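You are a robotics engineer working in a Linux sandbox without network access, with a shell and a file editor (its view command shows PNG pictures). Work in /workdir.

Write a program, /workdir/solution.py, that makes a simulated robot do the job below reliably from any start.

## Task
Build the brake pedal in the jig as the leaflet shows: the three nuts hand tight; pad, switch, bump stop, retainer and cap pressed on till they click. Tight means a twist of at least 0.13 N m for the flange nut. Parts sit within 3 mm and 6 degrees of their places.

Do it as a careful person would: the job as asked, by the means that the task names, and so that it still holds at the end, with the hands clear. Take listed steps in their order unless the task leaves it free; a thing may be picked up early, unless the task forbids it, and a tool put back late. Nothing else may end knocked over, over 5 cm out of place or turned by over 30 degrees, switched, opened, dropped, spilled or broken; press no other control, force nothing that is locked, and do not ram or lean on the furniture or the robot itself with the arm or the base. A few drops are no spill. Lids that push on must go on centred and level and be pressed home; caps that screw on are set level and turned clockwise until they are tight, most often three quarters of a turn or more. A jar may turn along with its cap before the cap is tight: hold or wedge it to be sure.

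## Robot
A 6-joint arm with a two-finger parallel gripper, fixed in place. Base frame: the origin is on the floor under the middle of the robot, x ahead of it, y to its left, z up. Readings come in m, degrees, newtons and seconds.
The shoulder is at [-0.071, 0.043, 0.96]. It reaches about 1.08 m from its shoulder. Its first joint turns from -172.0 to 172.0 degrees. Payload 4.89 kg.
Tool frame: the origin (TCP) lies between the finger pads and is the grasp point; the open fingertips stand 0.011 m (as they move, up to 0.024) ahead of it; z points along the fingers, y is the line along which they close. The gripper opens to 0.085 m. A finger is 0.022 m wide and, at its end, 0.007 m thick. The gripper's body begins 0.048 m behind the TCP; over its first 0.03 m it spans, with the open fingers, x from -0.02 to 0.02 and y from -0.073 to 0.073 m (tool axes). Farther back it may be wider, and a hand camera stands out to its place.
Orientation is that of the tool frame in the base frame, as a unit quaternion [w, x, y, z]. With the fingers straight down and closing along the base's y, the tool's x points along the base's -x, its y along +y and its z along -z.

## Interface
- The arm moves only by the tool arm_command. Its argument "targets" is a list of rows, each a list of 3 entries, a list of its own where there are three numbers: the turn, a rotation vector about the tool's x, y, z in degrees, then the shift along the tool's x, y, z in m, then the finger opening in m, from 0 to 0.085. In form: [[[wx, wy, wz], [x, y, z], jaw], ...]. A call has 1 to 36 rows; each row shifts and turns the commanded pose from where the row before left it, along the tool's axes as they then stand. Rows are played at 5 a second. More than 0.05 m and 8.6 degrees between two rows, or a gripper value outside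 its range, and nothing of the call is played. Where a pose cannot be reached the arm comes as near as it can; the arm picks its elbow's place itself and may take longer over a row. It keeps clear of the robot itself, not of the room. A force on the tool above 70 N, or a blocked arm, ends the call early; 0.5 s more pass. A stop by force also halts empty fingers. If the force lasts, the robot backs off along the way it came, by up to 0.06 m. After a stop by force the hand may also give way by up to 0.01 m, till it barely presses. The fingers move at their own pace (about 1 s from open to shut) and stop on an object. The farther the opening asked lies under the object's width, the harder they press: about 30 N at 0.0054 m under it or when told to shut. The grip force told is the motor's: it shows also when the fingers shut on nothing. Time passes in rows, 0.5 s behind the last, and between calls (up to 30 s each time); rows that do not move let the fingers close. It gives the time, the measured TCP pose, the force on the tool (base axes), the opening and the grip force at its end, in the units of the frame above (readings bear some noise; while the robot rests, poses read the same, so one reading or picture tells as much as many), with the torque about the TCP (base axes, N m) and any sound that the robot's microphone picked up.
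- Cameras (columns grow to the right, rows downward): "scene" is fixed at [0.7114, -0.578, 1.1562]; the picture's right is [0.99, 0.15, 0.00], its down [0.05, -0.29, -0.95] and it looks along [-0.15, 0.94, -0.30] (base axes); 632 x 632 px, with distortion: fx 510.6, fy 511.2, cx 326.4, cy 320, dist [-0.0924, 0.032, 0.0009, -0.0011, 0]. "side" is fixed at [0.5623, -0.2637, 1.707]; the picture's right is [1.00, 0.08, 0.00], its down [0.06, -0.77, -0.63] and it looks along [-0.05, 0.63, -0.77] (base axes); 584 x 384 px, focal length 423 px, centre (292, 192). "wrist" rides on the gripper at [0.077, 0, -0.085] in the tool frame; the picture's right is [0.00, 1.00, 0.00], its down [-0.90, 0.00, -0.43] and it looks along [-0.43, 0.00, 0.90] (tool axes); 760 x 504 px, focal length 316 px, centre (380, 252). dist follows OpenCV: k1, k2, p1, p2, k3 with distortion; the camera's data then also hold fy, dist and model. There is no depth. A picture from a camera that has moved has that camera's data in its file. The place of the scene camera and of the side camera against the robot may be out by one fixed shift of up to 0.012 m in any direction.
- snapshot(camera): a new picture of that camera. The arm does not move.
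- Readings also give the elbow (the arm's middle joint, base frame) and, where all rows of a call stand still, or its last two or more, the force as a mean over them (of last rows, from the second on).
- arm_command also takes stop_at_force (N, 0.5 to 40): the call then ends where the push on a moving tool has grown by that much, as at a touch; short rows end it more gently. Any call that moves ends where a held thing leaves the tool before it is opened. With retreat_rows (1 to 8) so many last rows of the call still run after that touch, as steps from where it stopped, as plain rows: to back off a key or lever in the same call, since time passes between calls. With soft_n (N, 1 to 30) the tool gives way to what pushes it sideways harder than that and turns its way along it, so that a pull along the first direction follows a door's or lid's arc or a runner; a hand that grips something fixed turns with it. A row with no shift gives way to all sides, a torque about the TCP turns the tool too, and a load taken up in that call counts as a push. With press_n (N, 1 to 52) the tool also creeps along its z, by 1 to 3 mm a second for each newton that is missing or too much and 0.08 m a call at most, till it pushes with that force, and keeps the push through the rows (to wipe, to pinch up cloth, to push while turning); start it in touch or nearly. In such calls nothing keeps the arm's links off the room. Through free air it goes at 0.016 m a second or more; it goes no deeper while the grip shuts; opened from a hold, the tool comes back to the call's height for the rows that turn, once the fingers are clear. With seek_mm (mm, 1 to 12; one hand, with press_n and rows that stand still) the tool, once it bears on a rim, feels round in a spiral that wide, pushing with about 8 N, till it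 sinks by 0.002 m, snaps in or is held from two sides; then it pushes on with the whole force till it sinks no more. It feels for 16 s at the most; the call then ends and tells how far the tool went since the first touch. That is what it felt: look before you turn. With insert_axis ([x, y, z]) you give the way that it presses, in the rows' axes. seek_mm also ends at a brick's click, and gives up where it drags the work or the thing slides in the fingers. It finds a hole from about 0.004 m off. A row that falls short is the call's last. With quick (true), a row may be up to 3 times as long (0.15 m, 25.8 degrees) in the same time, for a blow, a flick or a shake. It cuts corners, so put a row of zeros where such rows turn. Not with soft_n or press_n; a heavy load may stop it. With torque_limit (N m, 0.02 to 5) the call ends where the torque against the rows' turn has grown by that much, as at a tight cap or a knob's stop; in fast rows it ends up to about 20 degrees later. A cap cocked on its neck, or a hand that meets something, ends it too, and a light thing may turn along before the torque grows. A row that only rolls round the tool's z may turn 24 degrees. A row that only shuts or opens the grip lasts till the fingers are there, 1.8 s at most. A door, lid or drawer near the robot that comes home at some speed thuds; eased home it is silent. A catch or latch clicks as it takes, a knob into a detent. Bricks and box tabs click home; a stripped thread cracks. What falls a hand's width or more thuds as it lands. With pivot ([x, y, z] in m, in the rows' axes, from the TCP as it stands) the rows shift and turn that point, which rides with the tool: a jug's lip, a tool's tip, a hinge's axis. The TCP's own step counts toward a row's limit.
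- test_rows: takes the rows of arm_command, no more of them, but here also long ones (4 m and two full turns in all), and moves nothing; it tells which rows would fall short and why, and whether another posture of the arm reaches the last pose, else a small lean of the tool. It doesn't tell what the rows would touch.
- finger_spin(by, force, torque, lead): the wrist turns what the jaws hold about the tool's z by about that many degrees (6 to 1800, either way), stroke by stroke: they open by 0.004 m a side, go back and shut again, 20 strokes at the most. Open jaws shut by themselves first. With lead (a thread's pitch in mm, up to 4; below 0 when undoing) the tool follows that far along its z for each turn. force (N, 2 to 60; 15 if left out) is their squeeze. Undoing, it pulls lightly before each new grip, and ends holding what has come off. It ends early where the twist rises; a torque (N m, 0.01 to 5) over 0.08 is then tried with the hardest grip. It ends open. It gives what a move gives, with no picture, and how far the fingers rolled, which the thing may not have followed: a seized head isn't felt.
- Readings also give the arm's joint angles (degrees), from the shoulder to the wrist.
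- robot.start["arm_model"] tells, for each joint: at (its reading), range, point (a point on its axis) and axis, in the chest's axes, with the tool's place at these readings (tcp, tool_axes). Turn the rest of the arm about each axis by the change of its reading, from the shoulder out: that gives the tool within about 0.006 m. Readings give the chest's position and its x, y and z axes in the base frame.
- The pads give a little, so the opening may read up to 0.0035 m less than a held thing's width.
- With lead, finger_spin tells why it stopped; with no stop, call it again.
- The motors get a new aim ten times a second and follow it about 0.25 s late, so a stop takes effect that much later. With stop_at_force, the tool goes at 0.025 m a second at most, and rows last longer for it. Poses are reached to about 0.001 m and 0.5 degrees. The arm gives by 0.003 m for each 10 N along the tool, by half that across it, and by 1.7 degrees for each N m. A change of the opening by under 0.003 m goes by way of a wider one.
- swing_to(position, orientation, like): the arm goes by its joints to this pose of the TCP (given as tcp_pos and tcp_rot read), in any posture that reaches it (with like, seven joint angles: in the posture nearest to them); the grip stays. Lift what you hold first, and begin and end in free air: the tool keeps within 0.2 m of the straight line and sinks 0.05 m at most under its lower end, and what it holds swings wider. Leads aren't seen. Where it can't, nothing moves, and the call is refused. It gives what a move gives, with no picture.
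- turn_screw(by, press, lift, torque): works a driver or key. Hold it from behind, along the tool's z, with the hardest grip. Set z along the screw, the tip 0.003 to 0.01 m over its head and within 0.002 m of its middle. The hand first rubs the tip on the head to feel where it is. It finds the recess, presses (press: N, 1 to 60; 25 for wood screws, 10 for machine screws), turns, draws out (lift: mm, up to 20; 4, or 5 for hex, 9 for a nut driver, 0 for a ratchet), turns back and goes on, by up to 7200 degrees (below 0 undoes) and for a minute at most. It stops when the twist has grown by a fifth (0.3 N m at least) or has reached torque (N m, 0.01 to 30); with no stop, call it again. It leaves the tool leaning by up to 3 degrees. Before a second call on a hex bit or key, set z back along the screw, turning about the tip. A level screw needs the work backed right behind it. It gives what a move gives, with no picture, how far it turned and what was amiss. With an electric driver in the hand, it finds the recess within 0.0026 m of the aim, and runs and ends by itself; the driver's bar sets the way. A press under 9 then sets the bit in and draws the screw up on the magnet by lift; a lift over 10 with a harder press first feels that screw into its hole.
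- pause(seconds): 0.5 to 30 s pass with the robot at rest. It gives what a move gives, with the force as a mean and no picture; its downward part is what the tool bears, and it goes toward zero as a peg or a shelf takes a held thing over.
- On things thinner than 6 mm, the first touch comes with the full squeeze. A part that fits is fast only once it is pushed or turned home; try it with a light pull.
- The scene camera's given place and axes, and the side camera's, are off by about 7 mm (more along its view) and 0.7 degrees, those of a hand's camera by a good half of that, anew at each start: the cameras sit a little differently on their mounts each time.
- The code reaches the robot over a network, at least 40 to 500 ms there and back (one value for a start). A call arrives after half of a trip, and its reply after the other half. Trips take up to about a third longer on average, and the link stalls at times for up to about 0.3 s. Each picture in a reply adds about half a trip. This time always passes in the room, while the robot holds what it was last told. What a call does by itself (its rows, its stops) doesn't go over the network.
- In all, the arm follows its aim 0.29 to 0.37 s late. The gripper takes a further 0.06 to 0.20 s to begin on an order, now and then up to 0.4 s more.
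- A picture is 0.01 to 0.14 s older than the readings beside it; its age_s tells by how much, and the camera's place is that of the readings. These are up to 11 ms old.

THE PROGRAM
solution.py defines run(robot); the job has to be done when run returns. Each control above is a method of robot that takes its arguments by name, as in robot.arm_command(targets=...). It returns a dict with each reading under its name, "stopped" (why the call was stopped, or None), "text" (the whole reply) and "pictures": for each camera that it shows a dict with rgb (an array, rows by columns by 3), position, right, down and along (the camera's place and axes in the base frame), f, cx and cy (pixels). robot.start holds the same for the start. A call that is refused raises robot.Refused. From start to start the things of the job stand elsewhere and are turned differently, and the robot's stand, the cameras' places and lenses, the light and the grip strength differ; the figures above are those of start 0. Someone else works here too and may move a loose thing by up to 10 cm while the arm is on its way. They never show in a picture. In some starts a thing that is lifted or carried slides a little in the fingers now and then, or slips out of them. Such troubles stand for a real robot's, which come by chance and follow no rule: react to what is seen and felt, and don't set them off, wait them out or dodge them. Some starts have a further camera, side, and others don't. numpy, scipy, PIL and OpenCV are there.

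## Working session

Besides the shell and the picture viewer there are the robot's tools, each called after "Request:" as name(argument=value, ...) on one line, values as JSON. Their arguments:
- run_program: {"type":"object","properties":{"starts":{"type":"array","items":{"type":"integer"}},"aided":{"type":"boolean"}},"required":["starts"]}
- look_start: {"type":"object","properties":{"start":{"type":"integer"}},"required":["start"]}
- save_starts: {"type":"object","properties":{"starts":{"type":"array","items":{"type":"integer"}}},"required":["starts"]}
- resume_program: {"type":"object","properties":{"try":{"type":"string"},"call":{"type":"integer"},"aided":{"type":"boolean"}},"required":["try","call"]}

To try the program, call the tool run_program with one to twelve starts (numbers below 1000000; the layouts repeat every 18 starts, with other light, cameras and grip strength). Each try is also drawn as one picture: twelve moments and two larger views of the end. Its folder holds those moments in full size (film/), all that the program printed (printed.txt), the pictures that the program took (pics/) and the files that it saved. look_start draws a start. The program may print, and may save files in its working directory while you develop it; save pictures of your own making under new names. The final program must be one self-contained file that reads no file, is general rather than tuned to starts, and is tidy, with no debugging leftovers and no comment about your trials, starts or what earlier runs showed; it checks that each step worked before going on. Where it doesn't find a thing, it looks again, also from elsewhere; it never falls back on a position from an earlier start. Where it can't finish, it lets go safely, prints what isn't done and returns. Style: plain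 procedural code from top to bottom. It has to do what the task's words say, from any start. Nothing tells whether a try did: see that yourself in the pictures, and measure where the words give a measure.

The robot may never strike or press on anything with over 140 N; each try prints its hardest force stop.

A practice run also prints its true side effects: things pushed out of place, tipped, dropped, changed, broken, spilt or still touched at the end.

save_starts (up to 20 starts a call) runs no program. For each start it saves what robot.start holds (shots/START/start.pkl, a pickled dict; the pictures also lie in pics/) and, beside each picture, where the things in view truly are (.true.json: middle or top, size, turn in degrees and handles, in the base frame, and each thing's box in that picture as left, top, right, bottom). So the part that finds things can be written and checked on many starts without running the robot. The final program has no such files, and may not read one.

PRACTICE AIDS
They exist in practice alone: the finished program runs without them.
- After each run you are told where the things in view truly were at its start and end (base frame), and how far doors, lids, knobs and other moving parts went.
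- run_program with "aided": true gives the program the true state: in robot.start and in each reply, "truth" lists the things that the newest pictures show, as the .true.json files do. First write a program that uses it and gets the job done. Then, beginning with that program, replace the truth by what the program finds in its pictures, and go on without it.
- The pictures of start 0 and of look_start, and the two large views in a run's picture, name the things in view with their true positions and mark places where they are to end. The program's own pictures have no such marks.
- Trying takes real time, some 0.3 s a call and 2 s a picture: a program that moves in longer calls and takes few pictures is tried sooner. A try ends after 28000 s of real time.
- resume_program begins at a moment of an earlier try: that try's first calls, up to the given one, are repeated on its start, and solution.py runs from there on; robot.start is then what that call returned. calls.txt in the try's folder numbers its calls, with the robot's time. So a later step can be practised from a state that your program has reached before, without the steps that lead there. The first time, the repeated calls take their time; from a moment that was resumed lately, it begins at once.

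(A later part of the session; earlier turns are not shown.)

```bash
cd /workdir/dev && cat p00_head.py p04_motion.py p07_room.py p08_handle.py t_final.py tidy.py build.py t_c.py
```

```text
"""Builds the brake pedal in its jig, step by step as the leaflet shows.

Everything is found with the hand camera, by fitting the edges of solid models to its pictures.
Lengths are in mm and angles in degrees; a pose is a 4 x 4 matrix in the robot's base frame.
"""
import re
from itertools import islice, product
from types import SimpleNamespace

import cv2
import numpy as np
from scipy import ndimage, optimize
from scipy.spatial.transform import Rotation



# ---------------------------------------------------------------- moving the arm

SHOULDER = np.array([60.0, 0.0, 960.0])    # where the arm's first two axes meet
OPEN = 85.0


class Trouble(Exception):
    """A step did not go as it should."""


class Mishap(Trouble):
    """A move was cut short; the step can be begun anew."""


class Slipped(Mishap):
    """The carried part has left the fingers."""


def arm_posture(tool):
    """For a tool pose: the first joint's angle, the wrist's roll, the arm's stretch and the wrist's three joints."""
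    centre = tool[:3, 3] - 242 * tool[:3, 2]
    x, y, _ = centre - SHOULDER
    swing = np.arctan2(y, x) - np.arcsin(134 / max(np.hypot(x, y), 135))
    side = np.array([-np.sin(swing), np.cos(swing), 0])
    link = np.cross(tool[:3, 2], side)
    link /= np.linalg.norm(link)
    joints = np.array([centre, centre - 100 * link, centre - 100 * link - 134 * side])
    roll = np.degrees(np.arctan2(link @ tool[:3, 1], -link @ tool[:3, 0]))
    return np.degrees(swing), roll, np.linalg.norm(joints[2] - SHOULDER), joints


def reachable(tool):
    _, roll, stretch, _ = arm_posture(tool)
    return abs(roll) < 168 and 200 < stretch < 805


def outward(point):
    """The level direction from the arm's foot to a point."""
    return np.r_[point[:2] - SHOULDER[:2], 0] / np.hypot(*(point[:2] - SHOULDER[:2]))


def turned_about(point, turn):
    return pose(*point) @ twist([0, 0, 0, *turn]) @ pose(*-np.asarray(point))


def leaned_into_reach(tool, point):
    """The tool pose, leaned outward about the point as far as the arm needs."""
    for lean in range(0, 60, 3):
        leaned = turned_about(point, lean * np.cross(outward(point), [0, 0, 1])) @ tool
        if arm_posture(leaned)[2] < 795:
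            break
    return leaned


def to_polar(tool):
    """A tool pose as radius, bearing, height, lean (two numbers) and a yaw that never crosses the wrist's stop."""
    x, y, _ = tool[:3, 3] - SHOULDER
    axis = np.cross((tool @ DOWN)[2, :3], [0, 0, 1])
    lean = axis / max(np.linalg.norm(axis), 1e-9) * tilt_of(tool @ DOWN)
    swing, roll, _, _ = arm_posture(tool)
    yaw = yaw_of(tool @ DOWN @ twist([0, 0, 0, *-lean]))
    return np.array([np.hypot(x, y), np.arctan2(y, x), tool[2, 3], *lean[:2], swing - roll + wrap(yaw - swing + roll)])


def from_polar(polar):
    radius, bearing, z, lean_x, lean_y, yaw = polar
    x, y = SHOULDER[:2] + radius * np.array([np.cos(bearing), np.sin(bearing)])
    return pose(x, y, z, yaw) @ twist([0, 0, 0, lean_x, lean_y, 0]) @ DOWN


def path(start, goal, step=45.0):
    """Tool poses from start to goal, each one row from the last, setting off and arriving gently."""
    a, b = to_polar(start), to_polar(goal)
    change = b - a
    length = np.linalg.norm([change[0], change[1] * max(a[0], b[0]), change[2]])
    count = int(np.ceil(max(length / step, (np.hypot(*change[3:5]) + abs(change[5])) / min(8.0, step / 4), 1)))
    speeds = np.ones(count) if count < 3 else np.r_[0.3, 0.7, np.ones(count - 1), 0.7, 0.3]
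    return [from_polar(a + change * share) for share in np.cumsum(speeds) / speeds.sum()]


def take_reading(rig, reply):
    w, x, y, z = reply["tcp_rot"]
    rig.tool = np.eye(4)
    rig.tool[:3, :3] = Rotation.from_quat([x, y, z, w]).as_matrix()
    rig.tool[:3, 3] = np.array(reply["tcp_pos"]) * 1000
    rig.width = reply["grip_width"] * 1000
    rig.force = np.array(reply["wrist_force"])
    rig.reply = reply
    rig.heard += re.findall("snap|pop|crack|thud", str(reply.get("heard")))
    return reply


def check_hold(rig):
    """Raises Slipped if the fingers have lost their load."""
    if rig.reply["grip_force"] < 1:
        take_reading(rig, rig.robot.pause(seconds=1.5))
    if rig.reply["grip_force"] < 1 or rig.width < min(0.6 * rig.grip.width, rig.grip.width + rig.grip.slack[0]):
        raise Slipped(f"the {rig.carried.name} slipped out of the fingers")


def play(rig, frames, **options):
    """Moves the tool through these poses; gives the reason if that was cut short."""
    steps = [untwist(inv(a) @ b) for a, b in zip([rig.tool, *frames], frames)]
    rows = [[step[3:].tolist(), (step[:3] / 1000).tolist(), rig.jaw / 1000] for step in steps]
    for first in range(0, len(rows), 36):
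        stopped = take_reading(rig, rig.robot.arm_command(targets=rows[first:first + 36], **options))["stopped"]
        if rig.carried:
            check_hold(rig)
        if stopped:
            return stopped
    return None


def move(rig, *goals, step=45.0):
    """A free move through the goals. It is taken up again after the stop that tells of a lost load."""
    for _ in range(3):
        frames = []
        for goal in goals:
            frames += path(frames[-1] if frames else rig.tool, goal, step)
        stopped = play(rig, frames)
        if "left the tool" not in str(stopped):
            break
    if stopped:
        raise Mishap(f"a free move was stopped: {stopped}")


def settle(rig, goal, within=0.5, point=(0, 0, 0)):
    """Works the tool onto the goal, and above all a point that rides with it, as closely as the arm allows."""
    for _ in range(6):
        off = apply(goal, point) - apply(rig.tool, point)
        if np.hypot(*rig.force[:2]) > 4:
            break
        if turn_between(rig.tool, goal) > 0.5:
            move(rig, goal)
        elif np.hypot(*off[:2]) > within or abs(off[2]) > max(within, 0.7):
            move(rig, pose(*off) @ rig.tool)
        else:
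            break


def set_jaw(rig, opening):
    rig.jaw = float(np.clip(opening, 0, OPEN))
    play(rig, [rig.tool])


def look(rig):
    """A new view of the hand camera."""
    picture = rig.robot.snapshot(camera="wrist")["pictures"]["wrist"]
    return make_view(picture, pose(*rig.bias) @ picture_pose(picture) @ inv(CAMERA), rig.mount, rig.width)


def looking_at(point, yaw, distance, lean=(0, 0)):
    """The tool pose in which the camera has the point in the clear part of its picture."""
    tool = twist([*point, *lean, 0]) @ pose(yaw=yaw) @ DOWN @ pose(0.15 * distance - 77, 0, 85 - distance)
    return leaned_into_reach(tool, np.asarray(point, float))


def make_rig(robot):
    """The record of the robot's state and of all that it knows about the bench."""
    rig = SimpleNamespace(robot=robot, mount=CAMERA, jaw=OPEN, parts=[], carried=None, held=None, heard=[],
                          surveys=0)
    take_reading(rig, robot.start)
    rig.bias = (rig.tool - picture_pose(robot.start["pictures"]["wrist"]) @ inv(CAMERA))[:3, 3]
    return rig


# ---------------------------------------------------------------- room for the hand

MARGINS = (0.5, 1.5, 3, 5, 8)
MAP_SIZE = 900
CLEAR_HEIGHT = 128    # above the bench: higher than the finished pedal
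BENCH_FRONT = -215    # in the jig's frame, as is the back of the bench with its boxes


def keep_out(x0, x1, y0, y1, top):
    """A space that the hand is to stay out of, as a solid for the height maps."""
    outline = rectangle(x0, x1, y0, y1)
    return SimpleNamespace(at=np.eye(4), profile=None, outline=outline, edges=np.c_[outline, np.full(4, top)])


BACK_OF_BENCH = [keep_out(-600, 900, 345, 700, 160), keep_out(-600, 900, 470, 700, 900)]
LEAFLET_ROOM = [keep_out(-212, 212, y, 175, min(1.74 * y + 16, 266)) for y in range(-3, 150, 6)]


def hand_points(jaw):
    """Points all over the hand, in the tool's frame."""
    points = []
    for k, block in enumerate(hand_blocks(jaw)):
        spacing = 3 if k < 4 else 6 if k < 15 else 9
        x, y, z = (np.linspace(low, high, int((high - low) / spacing) + 2) for low, high in block.reshape(3, 2))
        grid = np.stack(np.meshgrid(x, y, z[::-1][::2 if k < 15 else 3]), -1).reshape(-1, 3)
        outside = (grid[:, 2] == z[-1]) | np.isin(grid[:, 0], x[[0, -1]]) | np.isin(grid[:, 1], y[[0, -1]])
        points.append(grid[outside] + [0, 0, 0 if k < 2 else 1])
    return np.vstack(points)


def height_map(standing, corner, floor):
    """How high the things stand, in cells of 1 mm from the corner on."""
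    shapes = []
    for solids, frame in standing:
        for solid in solids:
            placed = frame @ solid.at
            points = apply(placed, solid.edges[:, :3])
            if placed[2, 2] < 0.999:
                shapes.append((points[:, 2].max(), cv2.convexHull(points[:, :2].astype(np.float32))[:, 0]))
            elif solid.profile is None:
                shapes.append((points[:, 2].max(), solid.outline @ placed[:2, :2].T + placed[:2, 3]))
            else:
                shapes += [(placed[2, 3] + z, circle(*placed[:2, 3], radius)) for radius, z in solid.profile]
    top = np.full((MAP_SIZE, MAP_SIZE), floor, np.float32)
    for z, outline in sorted(shapes, key=lambda shape: shape[0]):
        cv2.fillPoly(top, [np.round((outline - corner) * 16).astype(np.int32)], float(z), shift=4)
    return top


def surroundings(rig, centre, part, with_part=False):
    """Height maps round the centre, one for each margin by which things other than the part are widened."""
    corner = centre[:2] - MAP_SIZE / 2
    standing = [thing for thing in things(rig, part) if thing[0] is not LEAFLET]
    top = height_map(standing + [(BACK_OF_BENCH, rig.jig), (LEAFLET_ROOM, rig.leaflet)], corner, rig.jig[2, 3])
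    own = height_map([(KINDS[part.name].solids, part.frame)] if with_part else [], corner, 0)
    discs = [cv2.getStructuringElement(cv2.MORPH_ELLIPSE, (2 * int(margin) + 1,) * 2) for margin in MARGINS]
    return SimpleNamespace(corner=corner, tops=[np.maximum(cv2.dilate(top, disc), own) for disc in discs])


def cells_under(room, points):
    """The rows and columns of the height maps that lie under these points."""
    return tuple(np.clip(np.round(points[:, 1::-1] - room.corner[::-1]), 0, MAP_SIZE - 1).astype(int).T)


def open_ground(room, level):
    """For each cell of the height maps, how far it is from anything that stands above this level."""
    return cv2.distanceTransform((room.tops[0] < level).astype(np.uint8), cv2.DIST_L2, 5)


def clearance(room, tool, hand):
    """The widest margin with which the hand (as points) and the wrist can come straight down to this pose."""
    joints = arm_posture(tool)[3]
    wrist = [joints + offset for offset in np.c_[np.vstack([circle(0, 0, 60, 8), [(0, 0)]]), np.full(9, -65)]]
    points = np.vstack([apply(tool, hand), *wrist])
    cells = cells_under(room, points)
    return max([0] + [margin for margin, top in zip(MARGINS, room.tops) if (points[:, 2] > top[cells]).all()])


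def moving_points(rig):
    """The hand and what it carries, in the tool's frame."""
    points = hand_points(rig.width)[::5]
    return np.vstack([points, apply(rig.held, KINDS[rig.carried.name].points[::3])]) if rig.carried else points


def raised(rig, tool, points):
    """The tool pose, lifted till the points that ride with it are above all that stands on the bench."""
    return pose(z=max(0, rig.jig[2, 3] + CLEAR_HEIGHT - apply(tool, points)[:, 2].min())) @ tool


def travel(rig, goal):
    """Goes up, across and down to the goal, keeping within reach and away from the leaflet."""
    points = moving_points(rig)
    start, end = raised(rig, rig.tool, points), raised(rig, goal, points)

    def free(tool):
        x, y, z = apply(inv(rig.leaflet) @ tool, points).T
        return arm_posture(tool)[2] < 808 and not ((np.abs(x) < 230) & (z < 280) & (y > z / 1.74 - 20)).any()

    def drawn_in(tool):
        polar = to_polar(tool)
        return from_polar([min(polar[0], 600), *polar[1:]])

    if gap(rig.tool, goal) < 6 and turn_between(rig.tool, goal) < 6:
        stops = []
    elif all(free(tool) for tool in path(start, end)):
        stops = [start, end]
    else:
        stops = [start, drawn_in(start), drawn_in(end), end]
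    move(rig, *stops, goal, step=35.0 if rig.carried else 48.0)


# ---------------------------------------------------------------- taking hold of a part

UPRIGHT_WITHIN = 2.5
ALL_ROUND = range(0, 180, 10)
STEEP, ANY_LEAN = (0, 10, -10), range(-48, 49, 6)
LEANS = {"housing": ANY_LEAN, "washer": [0], "nut": [0], "rod": [10]}    # for fitting a part, if not STEEP

# Ways to hold each kind, best first: x, y, height of the fingertips, width, and the lines along which they may close.
GRIPS = {
    "housing": [(25, 64.65, 30, 6.7, [90]), (*PIVOT, 62.5, 9.6, range(10, 90, 10)),
                (*LEFT_STUD, 50, 9.6, (150, 160, 170, 180)), (*RIGHT_STUD, 50, 9.6, (0, 10, 20, 30))],
    "washer": [(0, 0, -1.8, 25.8, ALL_ROUND)],
    "lower bush": [(0, 0, 6, 18, ALL_ROUND)],
    "bump stop": [(0, 0, 10, 15.9, ALL_ROUND)],
    "switch": [(0, 0, 10, 20, [0])],
    "arm": [(115.8, 0.55, 4, 24, [90.5])],
    "upper bush": [(0, 0, 11, 26, ALL_ROUND)],
    "rod": [(0, 0, 1.5, 19.6, (150, 165, 180, 195)), (0, 42, 1.5, 8, [0])],
    "sleeve": [(0, 0, 2.5, 17.9, ALL_ROUND)],
    "retainer": [(0, 0, 2, 17.9, ALL_ROUND)],
    "spacer": [(0, 0, 38, 16.8, ALL_ROUND)],
    "spring": [(0, 0, 2.5, 23, [158]), (0, 0, 3.5, 23, ALL_ROUND)],
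    "cover": [(24, 39.25, 7, 12, [90])],
    "nut": [(0, 0, 3, 16.7, (0, 60, 120))],
    "pad": [(0, 0.4, 22, 68, [0]), (0, 0.4, 28, 16.5, [90])],
    "cap": [(0, 0, 2, 16, ALL_ROUND)],
}
# Where to hold the long parts when they stand on edge, and how thick they are there.
WAISTS = {"rod": ((0, 38, 4.9), 8), "spring": ((0, 0, 6.9), 14), "arm": ((115.8, 0.55, 12.9), 8.2)}


def make_grip(tool, width, cost, slack=(-4.5, 2), shut=0.0, rest=np.eye(4)):
    """tool: its pose in the part's frame; slack: how far from the width the opening may read;
    shut: the opening asked for; rest: how the part is turned when it is put aside."""
    return SimpleNamespace(tool=tool, width=width, cost=cost, slack=slack, shut=shut, rest=rest)


def hand_at(point, heading, lean, flip, along, depth, width):
    """The tool pose that leans back towards the heading and has the point between its pads, so far from their middle
    and their tips. A flip of 180 puts the camera on the low side."""
    return (pose(*point, heading) @ twist([0, 0, 0, 0, lean, 0]) @ pose(yaw=flip) @ DOWN
            @ pose(along, 0, depth - tip_reach(width)))


def plain_grips(name, leans):
    """Grips for an upright part. A leaning hand holds it near the low corner of its pads."""
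    for rank, (x, y, z, width, lines) in enumerate(GRIPS[name]):
        for line, lean, flip in product(lines, leans, (0, 180)):
            sine = np.sin(np.radians(lean))
            along = 11 * sine / (0.15 + abs(sine))
            point = (x, y, z + (11 - abs(along)) * abs(sine))
            tool = hand_at(point, line - 90, lean, flip, -along if flip else along, 0, width)
< truncated lines 346-422 >
...yield make_grip(inv(part.frame) @ tool, width, 0.1 * askew - 0.5 * depth, (-0.7 * width, 6), rest=rest)


def other_grips(part):
    """The grips with which a part can be put aside when none suits its place."""
    small = KINDS[part.name].span < LARGE
    if tilt_of(part.frame) < 45:
        yield from pinches(part) if part.name == "washer" else plain_grips(part.name, ANY_LEAN)
    elif small or part.name in WAISTS:
        yield from righting_grips(part) if small else rolling_grips(part)
    if small:
        yield from shifting_grips(part)


def goals_like(name, goal):
    """All poses in which the part is as good as at the goal."""
    return [goal @ pose(yaw=yaw) for yaw in np.arange(0, 360, KINDS[name].period or 7.5)]


def within_reach(rig, tool, hanging):
    """Whether the arm gets to this pose from above, with something hanging so far below the TCP."""
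    high = pose(z=max(0, rig.jig[2, 3] + CLEAR_HEIGHT + hanging - tool[2, 3])) @ tool
    return reachable(tool) and reachable(high)


def best_placing(rig, room, grip, goals, drop):
    """Of the part's goals, the one with the most room for the hand that holds it so: its worth, and that goal."""
    hand = np.vstack([hand_points(grip.width), hand_points(grip.width + 6)])
    best = (0, None)
    for goal in goals:
        tool = pose(z=drop) @ goal @ grip.tool
        if within_reach(rig, tool, grip.tool[2, 3]):
            margin = clearance(room, tool, hand)
            worth = margin and margin + 1 - abs(arm_posture(tool)[1]) / 180
            best = max(best, (worth, goal), key=lambda entry: entry[0])
    return best


def choose_grip(rig, part, grips, goal=None, drop=0):
    """The grip with the most room where the part lies, and at its goal if that is given; None if there is none.
    Grips like those that failed on this part count for less."""
    here = surroundings(rig, part.frame[:3, 3], part, with_part=tilt_of(part.frame) < UPRIGHT_WITHIN)
    there = None if goal is None else surroundings(rig, goal[:3, 3], part)
    hands, placings = {}, {}
    best, best_worth = None, -np.inf
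    for grip in grips:
        tool = part.frame @ grip.tool
        if not within_reach(rig, tool, tool[2, 3] - rig.jig[2, 3]):
            continue
        cost = grip.cost + abs(arm_posture(tool)[1]) / 180
        cost += sum(max(0, 5 - turn_between(tool, failed) / 15) for failed in part.failed)
        for spare in (7,) if grip.shut else (12, 7):
            if (grip.width, spare) not in hands:
                hands[grip.width, spare] = np.vstack([hand_points(grip.width + more) for more in (3.5, spare)])
            margin = clearance(here, tool, hands[grip.width, spare])
            if margin and there:
                key = (grip.cost, *grip.tool[2].round(2), yaw_of(grip.tool) if KINDS[part.name].period == 360 else 0)
                if key not in placings:
                    placings[key] = best_placing(rig, there, grip, goals_like(part.name, goal), drop)[0]
                margin = min(margin, 2 * placings[key])
            worth = min(margin, 5) + 0.1 * margin + 0.3 * spare - cost
            if margin and worth > best_worth:
                best, best_worth = SimpleNamespace(**vars(grip), opening=grip.width + spare, margin=margin), worth
    return best


def lower_to(rig, tool, force=6.0, pace=3.0):
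    """Moves slowly to the pose, stopping at a touch; gives how far above it the tool ended."""
    count = int(np.linalg.norm(tool[:3, 3] - rig.tool[:3, 3]) / pace) + 1
    change = untwist(inv(rig.tool) @ tool)
    rig.stopped = play(rig, [rig.tool @ twist(change * (k + 1) / count) for k in range(count)], stop_at_force=force)
    return rig.tool[2, 3] - tool[2, 3]


def check_part(rig, part, views):
    """Refines the part's pose from new views; False if it is no longer there."""
    sort, others = KINDS[part.name], things(rig, part)
    may_turn = sort.period or part.name != "washer" and 1 < tilt_of(part.frame) < 179
    frame = scan(views[0], sort.solids, part.frame, 8, (-4, -2, 0, 2, 4) if may_turn else (0,), others, sort.middle)
    frame = fit(views, sort.solids, frame, (*LEVEL[:5], 10 if may_turn else 0), others,
                about=pose(*middle_of(part.name, frame)))
    if likeness(views, part.name, frame, others) < 0.3:
        return False
    part.frame = frame
    return True


def drawn_back(tool, height):
    """The tool pose, raised by this much in the plane of its pads."""
    up = [0, 0, 1] - tool[2, 1] * tool[:3, 1]
    return pose(*height * up / up[2]) @ tool


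def grasp(rig, part, grip):
    """Takes the part with this grip after a last look at it; False if it has moved or was missed."""
    tool = part.frame @ grip.tool
    lowest = apply(tool, hand_points(grip.opening))[:, 2].min()
    rise = max(apply(part.frame, KINDS[part.name].points)[:, 2].max() + 18 - lowest, 32)
    rig.jaw = min(grip.opening, OPEN)
    travel(rig, drawn_back(tool, rise))
    settle(rig, drawn_back(tool, rise), 1.0)
    if not check_part(rig, part, [look(rig)]) or gap(part.frame @ grip.tool, tool) > max(3, grip.margin):
        return False
    tool = part.frame @ grip.tool
    if grip.shut:
        settle(rig, pose(z=8) @ tool, 0.4)
        reached = lower_to(rig, pose(z=-2.5) @ tool, 2.0, 1.0) < 3.5
    else:
        settle(rig, drawn_back(tool, rise), 1.0)
        reached = lower_to(rig, tool) < 2.5 or not rig.stopped
        if reached:
            settle(rig, tool, 0.8)
    if reached:
        set_jaw(rig, grip.shut)
    if not (reached and grip.slack[0] < rig.width - grip.width < grip.slack[1] and rig.reply["grip_force"] > 1.5):
        say('not held', reached, rig.width, rig.reply["grip_force"])
        set_jaw(rig, grip.opening)
        move(rig, drawn_back(rig.tool, rise))
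        return False
    off = untwist(inv(rig.tool) @ tool)
    rig.carried, rig.held, rig.grip = part, twist(off * [1, 0, 1, 0, 1, 0]) @ inv(grip.tool), grip
    part.frame = None
    return True


def let_go(rig):
    rig.carried = None
    set_jaw(rig, rig.grip.width + 6)


def lift(rig):
    """Goes up, gently at first, till the hand and its load are above everything."""
    points = moving_points(rig)
    rise = min(20, raised(rig, rig.tool, points)[2, 3] - rig.tool[2, 3])
    move(rig, pose(z=rise) @ rig.tool if rig.carried else drawn_back(rig.tool, rise), step=10)
    move(rig, raised(rig, rig.tool, points), step=30)


def bench_places(rig, room, hand):
    """Poses for the carried part on the bench, those with the most room round it and well within reach first."""
    sort = KINDS[rig.carried.name]
    lying = pose(*-middle_of(rig.carried.name, rig.grip.rest)) @ rig.grip.rest
    outline = apply(lying, sort.points)
    lowest = min(outline[:, 2].min(), apply(lying @ inv(rig.held), hand)[:, 2].min())
    covered = np.vstack([share * outline[::7] for share in np.arange(0, 1.01, 0.125)])
    free, offers = open_ground(room, rig.jig[2, 3] + 1), []
    for x, y, yaw in product(range(-280, 500, 20), range(-170, 240, 20), range(0, 360, 30)):
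        middle = rig.jig @ pose(x, y, -lowest, yaw)
        from_front = apply(pose(y=y, yaw=yaw), covered)[:, 1].min() - BENCH_FRONT
        space = min(free[cells_under(room, apply(middle, covered))].min(), from_front)
        radius = gap(middle, pose(*SHOULDER))
        if space > 5 and 400 < radius < 820:
            offers.append((min(space, 60) - 0.05 * max(0, radius - 600) - 0.01 * gap(middle, rig.tool), middle @ lying))
    return [place for _, place in sorted(offers, key=lambda offer: -offer[0])]


def bar_places(rig):
    """Free poses for a washer on the bars of the rack, with the fingers on either side of the bar."""
    rack, turn = named(rig, "rack").frame, yaw_of(inv(rig.held))
    places = [rack @ pose(x, y, BAR_TOP, yaw - turn) for y in (0, 8, -8) for x in BARS for yaw in (90, 270, 60, 240)]
    return [place for place in places if all(gap(place, other) > 30 for solids, other in things(rig) if solids is WASHER)]


def put_aside(rig):
    """Puts the carried part down by feel where it can be taken afresh."""
    part = rig.carried
    room, hand = surroundings(rig, apply(rig.jig, [115, 0, 0]), part), hand_points(rig.grip.width + 8)
    for place in (bar_places(rig) if part.name == "washer" else []) + bench_places(rig, room, hand):
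        tool = place @ inv(rig.held)
        tools = [pose(z=1.5) @ tool]
        if 50 < tilt_of(place) < 135:    # leave room for the grip that is to right it
            heading = np.degrees(np.arctan2(place[1, 2], place[0, 2]))
            tools.append(hand_at(middle_of(part.name, place) + [0, 0, 10], heading, 54, 0, 0, 0, rig.grip.width))
        if all(within_reach(rig, each, each[2, 3] - rig.jig[2, 3]) and clearance(room, each, hand) >= 3 for each in tools):
            break
    else:
        raise Trouble(f"there is no room to put the {part.name} down")
    say('aside', rel(rig, place))
    travel(rig, pose(z=25) @ tool)
    settle(rig, pose(z=25) @ tool, 1.0)
    lower_to(rig, pose(z=5) @ tool)
    if not rig.stopped:
        lower_to(rig, pose(z=0 if rig.grip.shut else -6) @ tool, 3.0, 1.0)
    let_go(rig)
    part.seen = place
    part.frame = place if np.array_equal(rig.grip.rest, np.eye(4)) else None
    lift(rig)


def plan_drag(rig, part):
    """A pose of the shut hand on top of a part, and a shift that draws the part towards open ground; or None."""
    room, hand = surroundings(rig, part.frame[:3, 3], part), hand_points(0)
    points = apply(part.frame, KINDS[part.name].points)
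    free, shares = open_ground(room, points[:, 2].min() + 6), np.linspace(0, 1, 5)
    crest = points[points[:, 2] > points[:, 2].max() - 2]
    touches = [crest.mean(0), *(0.8 * crest[::len(crest) // 5 + 1] + 0.2 * crest.mean(0))]

    def promise(shift):
        blocked = [room.tops[0][cells_under(room, points + share * shift)] > points[:, 2] + 1.5 for share in shares[1:]]
        return free[cells_under(room, points + shift)].mean() - 150 * np.mean(blocked)

    tools = []
    for touch, heading, lean, flip in product(touches, range(0, 360, 15), (0, 15, 30, 45, 55), (0, 180)):
        tool = hand_at(touch, heading, lean, flip, np.sign(lean) * (-10.4 if flip else 10.4), 0, 0)
        margin = within_reach(rig, tool, tool[2, 3] - rig.jig[2, 3]) and clearance(room, tool, hand)
        if margin:
            tools.append((min(margin, 3) - 0.03 * lean - 0.3 * np.linalg.norm(touch - touches[0]), tool))
    for shift in sorted(np.c_[circle(0, 0, 32, 16), np.zeros(16)], key=promise, reverse=True)[:6]:
        for _, tool in sorted(tools, key=lambda entry: -entry[0]):
            if all(clearance(room, pose(*share * shift) @ tool, hand) for share in shares[1:]):
                return tool, shift
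    return None


def drag(rig, part, tool, shift):
    """Draws a part out of a spot where no grip reaches it, with the fingertips pressed lightly on its top."""
    rig.jaw = 0.0
    travel(rig, pose(z=15) @ tool)
    settle(rig, pose(z=15) @ tool, 0.8)
    if lower_to(rig, pose(z=-6) @ tool, 3.0, 1.5) < 10:
        frames = [pose(*share * shift) @ rig.tool for share in np.r_[0, 0, np.linspace(0, 1, 14)]]
        play(rig, frames, press_n=4, insert_axis=(-rig.tool[2, :3]).tolist())
        part.seen = pose(*shift) @ part.frame
    move(rig, pose(z=20) @ rig.tool, step=10)
    lift(rig)
def run(robot):
    rig, done = make_rig(robot), 0
    try:
        prepare(rig)
        for job in STEPS:
            do_step(rig, job)
            done += 1
        print("The pedal is built.")
    except Exception as trouble:
        print(f"Stopped: {trouble}. Not done: {', '.join(job.name for job in STEPS[done:])}.")
    try:
        withdraw(rig)
    except Exception as trouble:
        print(f"The hand may not be clear: {trouble}.")
# builds the final solution.py: pieces + t_final.py without say()/checkpoint() statements
import ast,glob,re,sys
src=''.join(open(f).read() for f in sorted(glob.glob('/workdir/dev/p[0-9]*_*.py')))+'\n\n'+open('/workdir/dev/t_final.py').read()
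tree=ast.parse(src);drop=set()
for n in ast.walk(tree):
    if isinstance(n,ast.Expr) and isinstance(n.value,ast.Call) and getattr(n.value.func,'id','') in('say','checkpoint'):
        drop|=set(range(n.lineno,n.end_lineno+1))
src=''.join(l for k,l in enumerate(src.splitlines(True),1) if k not in drop)
tree=ast.parse(src)
names=[n.id for n in ast.walk(tree) if isinstance(n,ast.Name) and isinstance(n.ctx,ast.Load)]
for n in tree.body:
    defs=[n.name] if isinstance(n,(ast.FunctionDef,ast.ClassDef)) else [t.id for a in getattr(n,'targets',[]) for t in ast.walk(a) if isinstance(t,ast.Name)] or [(a.asname or a.name) for a in getattr(n,'names',[])]
    for d in defs:
        if d not in names and d!='run': print('unused',d)
    if isinstance(n,ast.FunctionDef):
        st={x.id for x in ast.walk(n) if isinstance(x,ast.Name) and isinstance(x.ctx,ast.Store)}|{a.arg for x in ast.walk(n) if isinstance(x,ast.arguments) for a in x.args}
        ld={x.id for x in ast.walk(n) if isinstance(x,ast.Name) and isinstance(x.ctx,ast.Load)}
        if st-ld-{'_'}: print('unused local',n.name,st-ld-{'_'})
import builtins
known=set(dir(builtins))|{x.id for x in ast.walk(tree) if isinstance(x,ast.Name) and isinstance(x.ctx,ast.Store)}|{x.name for x in ast.walk(tree) if isinstance(x,(ast.FunctionDef,ast.ClassDef,ast.ExceptHandler))}|{a.arg for x in ast.walk(tree) if isinstance(x,ast.arguments) for a in x.args+[x.kwarg,x.vararg] if a}|{(a.asname or a.name) for x in ast.walk(tree) if isinstance(x,(ast.Import,ast.ImportFrom)) for a in x.names}
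print('undefined',set(names)-known)
print('long',[k for k,l in enumerate(src.splitlines(),1) if len(l)>124])
open('/workdir/solution.py','w').write(src);print(len(src.splitlines()),'lines')
import sys,glob,base64,zlib,pickle
# usage: build.py [tail.py ...] [cp file]  -> /workdir/solution.py
src=''.join(open(f).read() for f in sorted(glob.glob('/workdir/dev/p[0-9]*_*.py')))
for t in sys.argv[1:]:
    if t.endswith('.pkl'):
        b=open(t,'rb').read();src+='\nRESUME=globals().get("RESUME",[])+[%r]\n'%base64.b64encode(zlib.compress(b)).decode();print('resume at call',pickle.loads(b)[1])
    else: src+='\n\n'+open('/workdir/dev/'+t).read()
compile(src,'solution.py','exec')
open('/workdir/solution.py','w').write(src)
print(len(src.splitlines()),'lines')
def run(robot):
    global VERBOSE
    rig,resumed=dev_rig(robot)
    try:
        if not resumed:
            prepare(rig)
            say('missing',[p.name for p in rig.parts if p.frame is None])
            checkpoint(rig,'prepared')
        VERBOSE=True
        first=sum(p.fitted for p in rig.parts)
        for k in range(first,min(LAST,first+MORE) if resumed else LAST):
            say('=== STEP',k,STEPS[k].name)
            do_step(rig,STEPS[k]);checkpoint(rig,f'done{k}')
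        withdraw(rig)
        print('ALL DONE')
    except Exception as e:
        say(traceback.format_exc());print('FAILED',sum(p.fitted for p in rig.parts),repr(e)[:150]);look(rig)
LAST=20;MORE=3
```

```bash
cd /workdir/dev && cat t_dev.py; ls ../runs/048_start64 ../runs/046_start64; cat ../runs/046_start64/printed.txt; tail -60 ../runs/046_start64/calls.txt | cut -c1-200; sed -n 1,200p p10_insert.py | head -70
```

```text
import pickle,time,os,base64,traceback,zlib
np.set_printoptions(suppress=True,linewidth=200,precision=2)
TRUTH=[None];LOGF=open('log.txt','w');NCALL=[0];NV=[0];T0=time.time()
def say(*a):
    LOGF.write(f'[{NCALL[0]} {time.time()-T0:.0f}s] '+' '.join(str(np.round(x,2)) if isinstance(x,(float,np.ndarray,np.floating)) else str(x) for x in a)+'\n');LOGF.flush()
class Spy:
    def __init__(s,robot): s._r=robot;s.start=robot.start;s.Refused=robot.Refused
    def __getattr__(s,n):
        f=getattr(s._r,n)
        def g(**k):
            r=f(**k);NCALL[0]+=1
            if n=='snapshot': TRUTH[0]=r.get('truth')
            if n!='snapshot':
                extra={a:b for a,b in r.items() if a not in ('stopped','text','clock','tcp_pos','tcp_rot','wrist_force','ft_torque','grip_width','grip_force','joint angles','elbow','chest position','chest axes','pictures','truth','joints allow a turn about the tool\'s z of')}
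                opts={a:b for a,b in k.items() if a!='targets'}
                if r.get('stopped') or extra or opts or VERBOSE: say('  >',n,len(k.get('targets',[])),opts,'p',np.array(r['tcp_pos'])*1000,'F',r['wrist_force'],'T',r['ft_torque'],'w',r['grip_width']*1000,'g',r['grip_force'],(r['stopped'] or '')[:90],{a:b for a,b in extra.items() if not a.startswith('stopped')} or '')
            return r
        return g
VERBOSE=False
def state(rig): return {k:v for k,v in vars(rig).items() if k not in ('robot','reply')}
_look=look
def look(rig):
    v=_look(rig);NV[0]+=1
    ok,png=cv2.imencode('.png',v.rgb)
    pickle.dump((png,v.tool,v.jaw,v.f,v.centre,state(rig)),open(f'v{NV[0]:03d}.pkl','wb'));pickle.dump(TRUTH[0],open(f't{NV[0]:03d}.pkl','wb'));v.n=NV[0];say('  view',NV[0])
    return v
def checkpoint(rig,name):
    pickle.dump((state(rig),NCALL[0],NV[0]),open(f'cp_{name}.pkl','wb'));say('CHECKPOINT',name,'call',NCALL[0],'clock',rig.reply['clock'])
def dev_rig(robot):
    robot=Spy(robot)
    if 'RESUME' in globals():
        st,NCALL[0],NV[0]=min([pickle.loads(zlib.decompress(base64.b64decode(r))) for r in RESUME],key=lambda s:np.linalg.norm(s[0]['tool'][:3,3]-1000*np.array(robot.start.get('tcp_pos',[0,0,0]))))
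        rig=SimpleNamespace(robot=robot,**st);rig.reply={'clock':0};rig.heard=[]
        rig.__dict__.setdefault('surveys',1)
        for p in rig.parts: p.__dict__.setdefault('failed',[]);p.__dict__.setdefault('seen',None);p.__dict__.setdefault('doubts',0)
        for p in rig.parts:
            if p.seen is not None and np.ndim(p.seen)==1:
                p.seen=pose(*(p.seen-middle_of(p.name,rig.tool@rig.held)))@rig.tool@rig.held
        if 'tcp_pos' in robot.start: take_reading(rig,robot.start)
        return rig,True
    if 'tcp_pos' not in robot.start: robot.start={**robot.pause(seconds=0.5),'pictures':robot.start['pictures']};NCALL[0]+=2
    return make_rig(robot),False
def rel(rig,frame): return untwist(inv(rig.jig@pose(z=RAIL_TOP))@frame)
../runs/046_start64:
calls.txt
film
film.png
pics
printed.txt
solution.py

../runs/048_start64:
calls.txt
cp_prepared.pkl
film
film.png
log.txt
pics
printed.txt
solution.py
t001.pkl
t002.pkl
t003.pkl
t004.pkl
t005.pkl
t006.pkl
t007.pkl
t008.pkl
t009.pkl
t010.pkl
t011.pkl
t012.pkl
t013.pkl
t014.pkl
t015.pkl
t016.pkl
t017.pkl
t018.pkl
t019.pkl
t020.pkl
t021.pkl
t022.pkl
t023.pkl
t024.pkl
t025.pkl
t026.pkl
t027.pkl
t028.pkl
t029.pkl
t030.pkl
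t031.pkl
t032.pkl
t033.pkl
t034.pkl
t035.pkl
t036.pkl
t037.pkl
t038.pkl
t039.pkl
t040.pkl
t041.pkl
t042.pkl
t043.pkl
t044.pkl
t045.pkl
t046.pkl
t047.pkl
t048.pkl
t049.pkl
t050.pkl
t051.pkl
t052.pkl
t053.pkl
t054.pkl
t055.pkl
t056.pkl
t057.pkl
t058.pkl
t059.pkl
t060.pkl
t061.pkl
t062.pkl
t063.pkl
t064.pkl
t065.pkl
t066.pkl
t067.pkl
t068.pkl
t069.pkl
t070.pkl
t071.pkl
t072.pkl
t073.pkl
t074.pkl
t075.pkl
t076.pkl
t077.pkl
t078.pkl
t079.pkl
t080.pkl
t081.pkl
t082.pkl
t083.pkl
t084.pkl
t085.pkl
t086.pkl
t087.pkl
t088.pkl
t089.pkl
t090.pkl
t091.pkl
t092.pkl
t093.pkl
t094.pkl
t095.pkl
t096.pkl
t097.pkl
t098.pkl
t099.pkl
t100.pkl
t101.pkl
t102.pkl
t103.pkl
t104.pkl
t105.pkl
t106.pkl
t107.pkl
t108.pkl
v001.pkl
v002.pkl
v003.pkl
v004.pkl
v005.pkl
v006.pkl
v007.pkl
v008.pkl
v009.pkl
v010.pkl
v011.pkl
v012.pkl
v013.pkl
v014.pkl
v015.pkl
v016.pkl
v017.pkl
v018.pkl
v019.pkl
v020.pkl
v021.pkl
v022.pkl
v023.pkl
v024.pkl
v025.pkl
v026.pkl
v027.pkl
v028.pkl
v029.pkl
v030.pkl
v031.pkl
v032.pkl
v033.pkl
v034.pkl
v035.pkl
v036.pkl
v037.pkl
v038.pkl
v039.pkl
v040.pkl
v041.pkl
v042.pkl
v043.pkl
v044.pkl
v045.pkl
v046.pkl
v047.pkl
v048.pkl
v049.pkl
v050.pkl
v051.pkl
v052.pkl
v053.pkl
v054.pkl
v055.pkl
v056.pkl
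v057.pkl
v058.pkl
v059.pkl
v060.pkl
v061.pkl
v062.pkl
v063.pkl
v064.pkl
v065.pkl
v066.pkl
v067.pkl
v068.pkl
v069.pkl
v070.pkl
v071.pkl
v072.pkl
v073.pkl
v074.pkl
v075.pkl
v076.pkl
v077.pkl
v078.pkl
v079.pkl
v080.pkl
v081.pkl
v082.pkl
v083.pkl
v084.pkl
v085.pkl
v086.pkl
v087.pkl
v088.pkl
v089.pkl
v090.pkl
v091.pkl
v092.pkl
v093.pkl
v094.pkl
v095.pkl
v096.pkl
v097.pkl
v098.pkl
v099.pkl
v100.pkl
v101.pkl
v102.pkl
v103.pkl
v104.pkl
v105.pkl
v106.pkl
v107.pkl
v108.pkl
Stopped: the nut could not be fitted. Not done: nut, nut, pad, cap.
809 1823.1 s snapshot
810 1827.6 s arm_command
811 1827.7 s snapshot
812 1836.5 s arm_command
813 1836.6 s snapshot
814 1841.1 s arm_command
815 1841.2 s snapshot
816 1846.0 s arm_command
817 1846.1 s snapshot
818 1858.0 s arm_command
819 1858.0 s snapshot
820 1862.5 s arm_command
821 1862.6 s snapshot
822 1867.0 s arm_command
823 1867.1 s snapshot
824 1876.0 s arm_command
825 1876.1 s snapshot
826 1880.6 s arm_command
827 1880.7 s snapshot
828 1885.1 s arm_command
829 1885.2 s snapshot
830 1896.0 s arm_command
831 1896.1 s snapshot
832 1900.5 s arm_command
833 1900.6 s snapshot
834 1905.1 s arm_command
835 1905.2 s snapshot
836 1913.7 s arm_command
837 1913.8 s snapshot
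838 1918.5 s arm_command
839 1918.6 s snapshot
840 1923.0 s arm_command
841 1923.1 s snapshot
842 1933.7 s arm_command
843 1933.8 s snapshot
844 1938.2 s arm_command
845 1938.3 s snapshot
846 1942.8 s arm_command
847 1942.9 s snapshot
848 1951.6 s arm_command
849 1951.7 s snapshot
850 1956.2 s arm_command
851 1956.2 s snapshot
852 1960.7 s arm_command
853 1960.8 s snapshot
854 1971.5 s arm_command
855 1971.5 s snapshot
856 1976.0 s arm_command
857 1976.1 s snapshot
858 1980.5 s arm_command
859 1980.6 s snapshot
860 1989.2 s arm_command
861 1989.3 s snapshot
862 1993.8 s arm_command
863 1993.9 s snapshot
864 1998.3 s arm_command
865 1998.4 s snapshot
866 2002.8 s arm_command
867 2003.8 s arm_command
868 2006.6 s arm_command


# ---------------------------------------------------------------- putting a part in its place

def step(name, base, place, gates, finish="rest", drop=0, short=2.5):
    """place: in the base part's frame; gates: the heights above it at which the part must find its way onto
    something; drop: how high it is let go, where the hand cannot follow it; short: how high it may come to bear
    and still be let go."""
    return SimpleNamespace(name=name, base=base, place=pose(*place), gates=gates, finish=finish, drop=drop, short=short)


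STEPS = [
    step("housing", "jig", (0, 0, RAIL_TOP), (11,)),
    step("washer", "housing", (*PIVOT, 6), (85, 55.5), drop=20),
    step("lower bush", "housing", (*PIVOT, 8), (83, 53.5), drop=8),
    step("bump stop", "housing", (*PEG, 6), (15,), "click"),
    step("switch", "housing", (*BLADE, 6), (14,), "click"),
    step("arm", "housing", (*PIVOT, 12), (79, 21, 11), short=45),
    step("upper bush", "housing", (*PIVOT, 26), (65, 35.5), drop=2),
    step("rod", "arm", (*ARM_PIN, 17), (31, 20)),
    step("sleeve", "housing", (*PIVOT, 42), (49, 19.5)),
    step("retainer", "arm", (*ARM_PIN, 27), (10,), "click"),
    step("spacer", "housing", (*LEFT_STUD, 6), (76,)),
    step("spacer", "housing", (*RIGHT_STUD, 6), (76,)),
    step("spring", "housing", (*PIVOT, 42, 1.0), (49, 15), short=1.0),
    step("washer", "housing", (*PIVOT, 57), (34, 4.5), drop=2),
    step("cover", "housing", (*PIVOT, 61), (30, 21)),
    step("nut", "housing", (*LEFT_STUD, 67), (15,), "screw"),
    step("nut", "housing", (*RIGHT_STUD, 67), (15,), "screw"),
    step("nut", "housing", (*PIVOT, 67), (24,), "screw"),
    step("pad", "arm", (246.7, -44, 0), (46,), "click"),
    step("cap", "housing", (*PIVOT, 82), (9,), "click"),
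]


def place_of(rig, job):
    return (rig.jig if job.base == "jig" else named(rig, job.base).frame) @ job.place


def assembly(rig):
    """The jig with all that is fitted in it, as one model in the base frame."""
    members = [(KINDS[part.name].solids, part.frame) for part in rig.parts if part.fitted]
    return [SimpleNamespace(**{**vars(solid), "at": frame @ solid.at, "centre": apply(frame, solid.centre)})
            for solids, frame in [(JIG, rig.jig), *members] for solid in solids]


def pose_in_hand(rig, view, others):
    """Where a view shows the carried part, which may have slid or turned in the fingers, and how clearly."""
    solids = KINDS[rig.carried.name].solids
    pads = view.tool @ pose(z=tip_reach(rig.grip.width) - 6)

    def trial(start, handicap):
        frame = fit([view], solids, start, (1, 0.3, 1.0 if handicap else 0.6, 1, 2, 2), others, pads)
        return frame, agreement([view], solids, frame, others)[0] - handicap

    def slid(frame, lengths):
        return [trial(pose(z=-length) @ frame, 0.05) for length in lengths]

    def swung(frame, turns):
        return [trial(pads @ twist([0, 0, 0, *turn]) @ inv(pads) @ frame, 0.05) for turn in turns]

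    expected = view.tool @ rig.held
    offers = [trial(expected, 0)] + slid(expected, (2.5, 5, 7.5, 10, 13, 16))
    if max(score for _, score in offers) < 0.55:
        turns = np.array([(0, 4, 0), (0, 9, 0), (0, 0, 4), (9, 0, 0), (17, 0, 0)])
        offers += swung(expected, np.vstack([turns, -turns]))
    for _ in range(3):
        frame, score = max(offers, key=lambda offer: offer[1])
        if score < 0.6:
            offers += slid(frame, (-3, 0, 3)) + swung(frame, 3 * np.vstack([np.eye(3), -np.eye(3)]))
```

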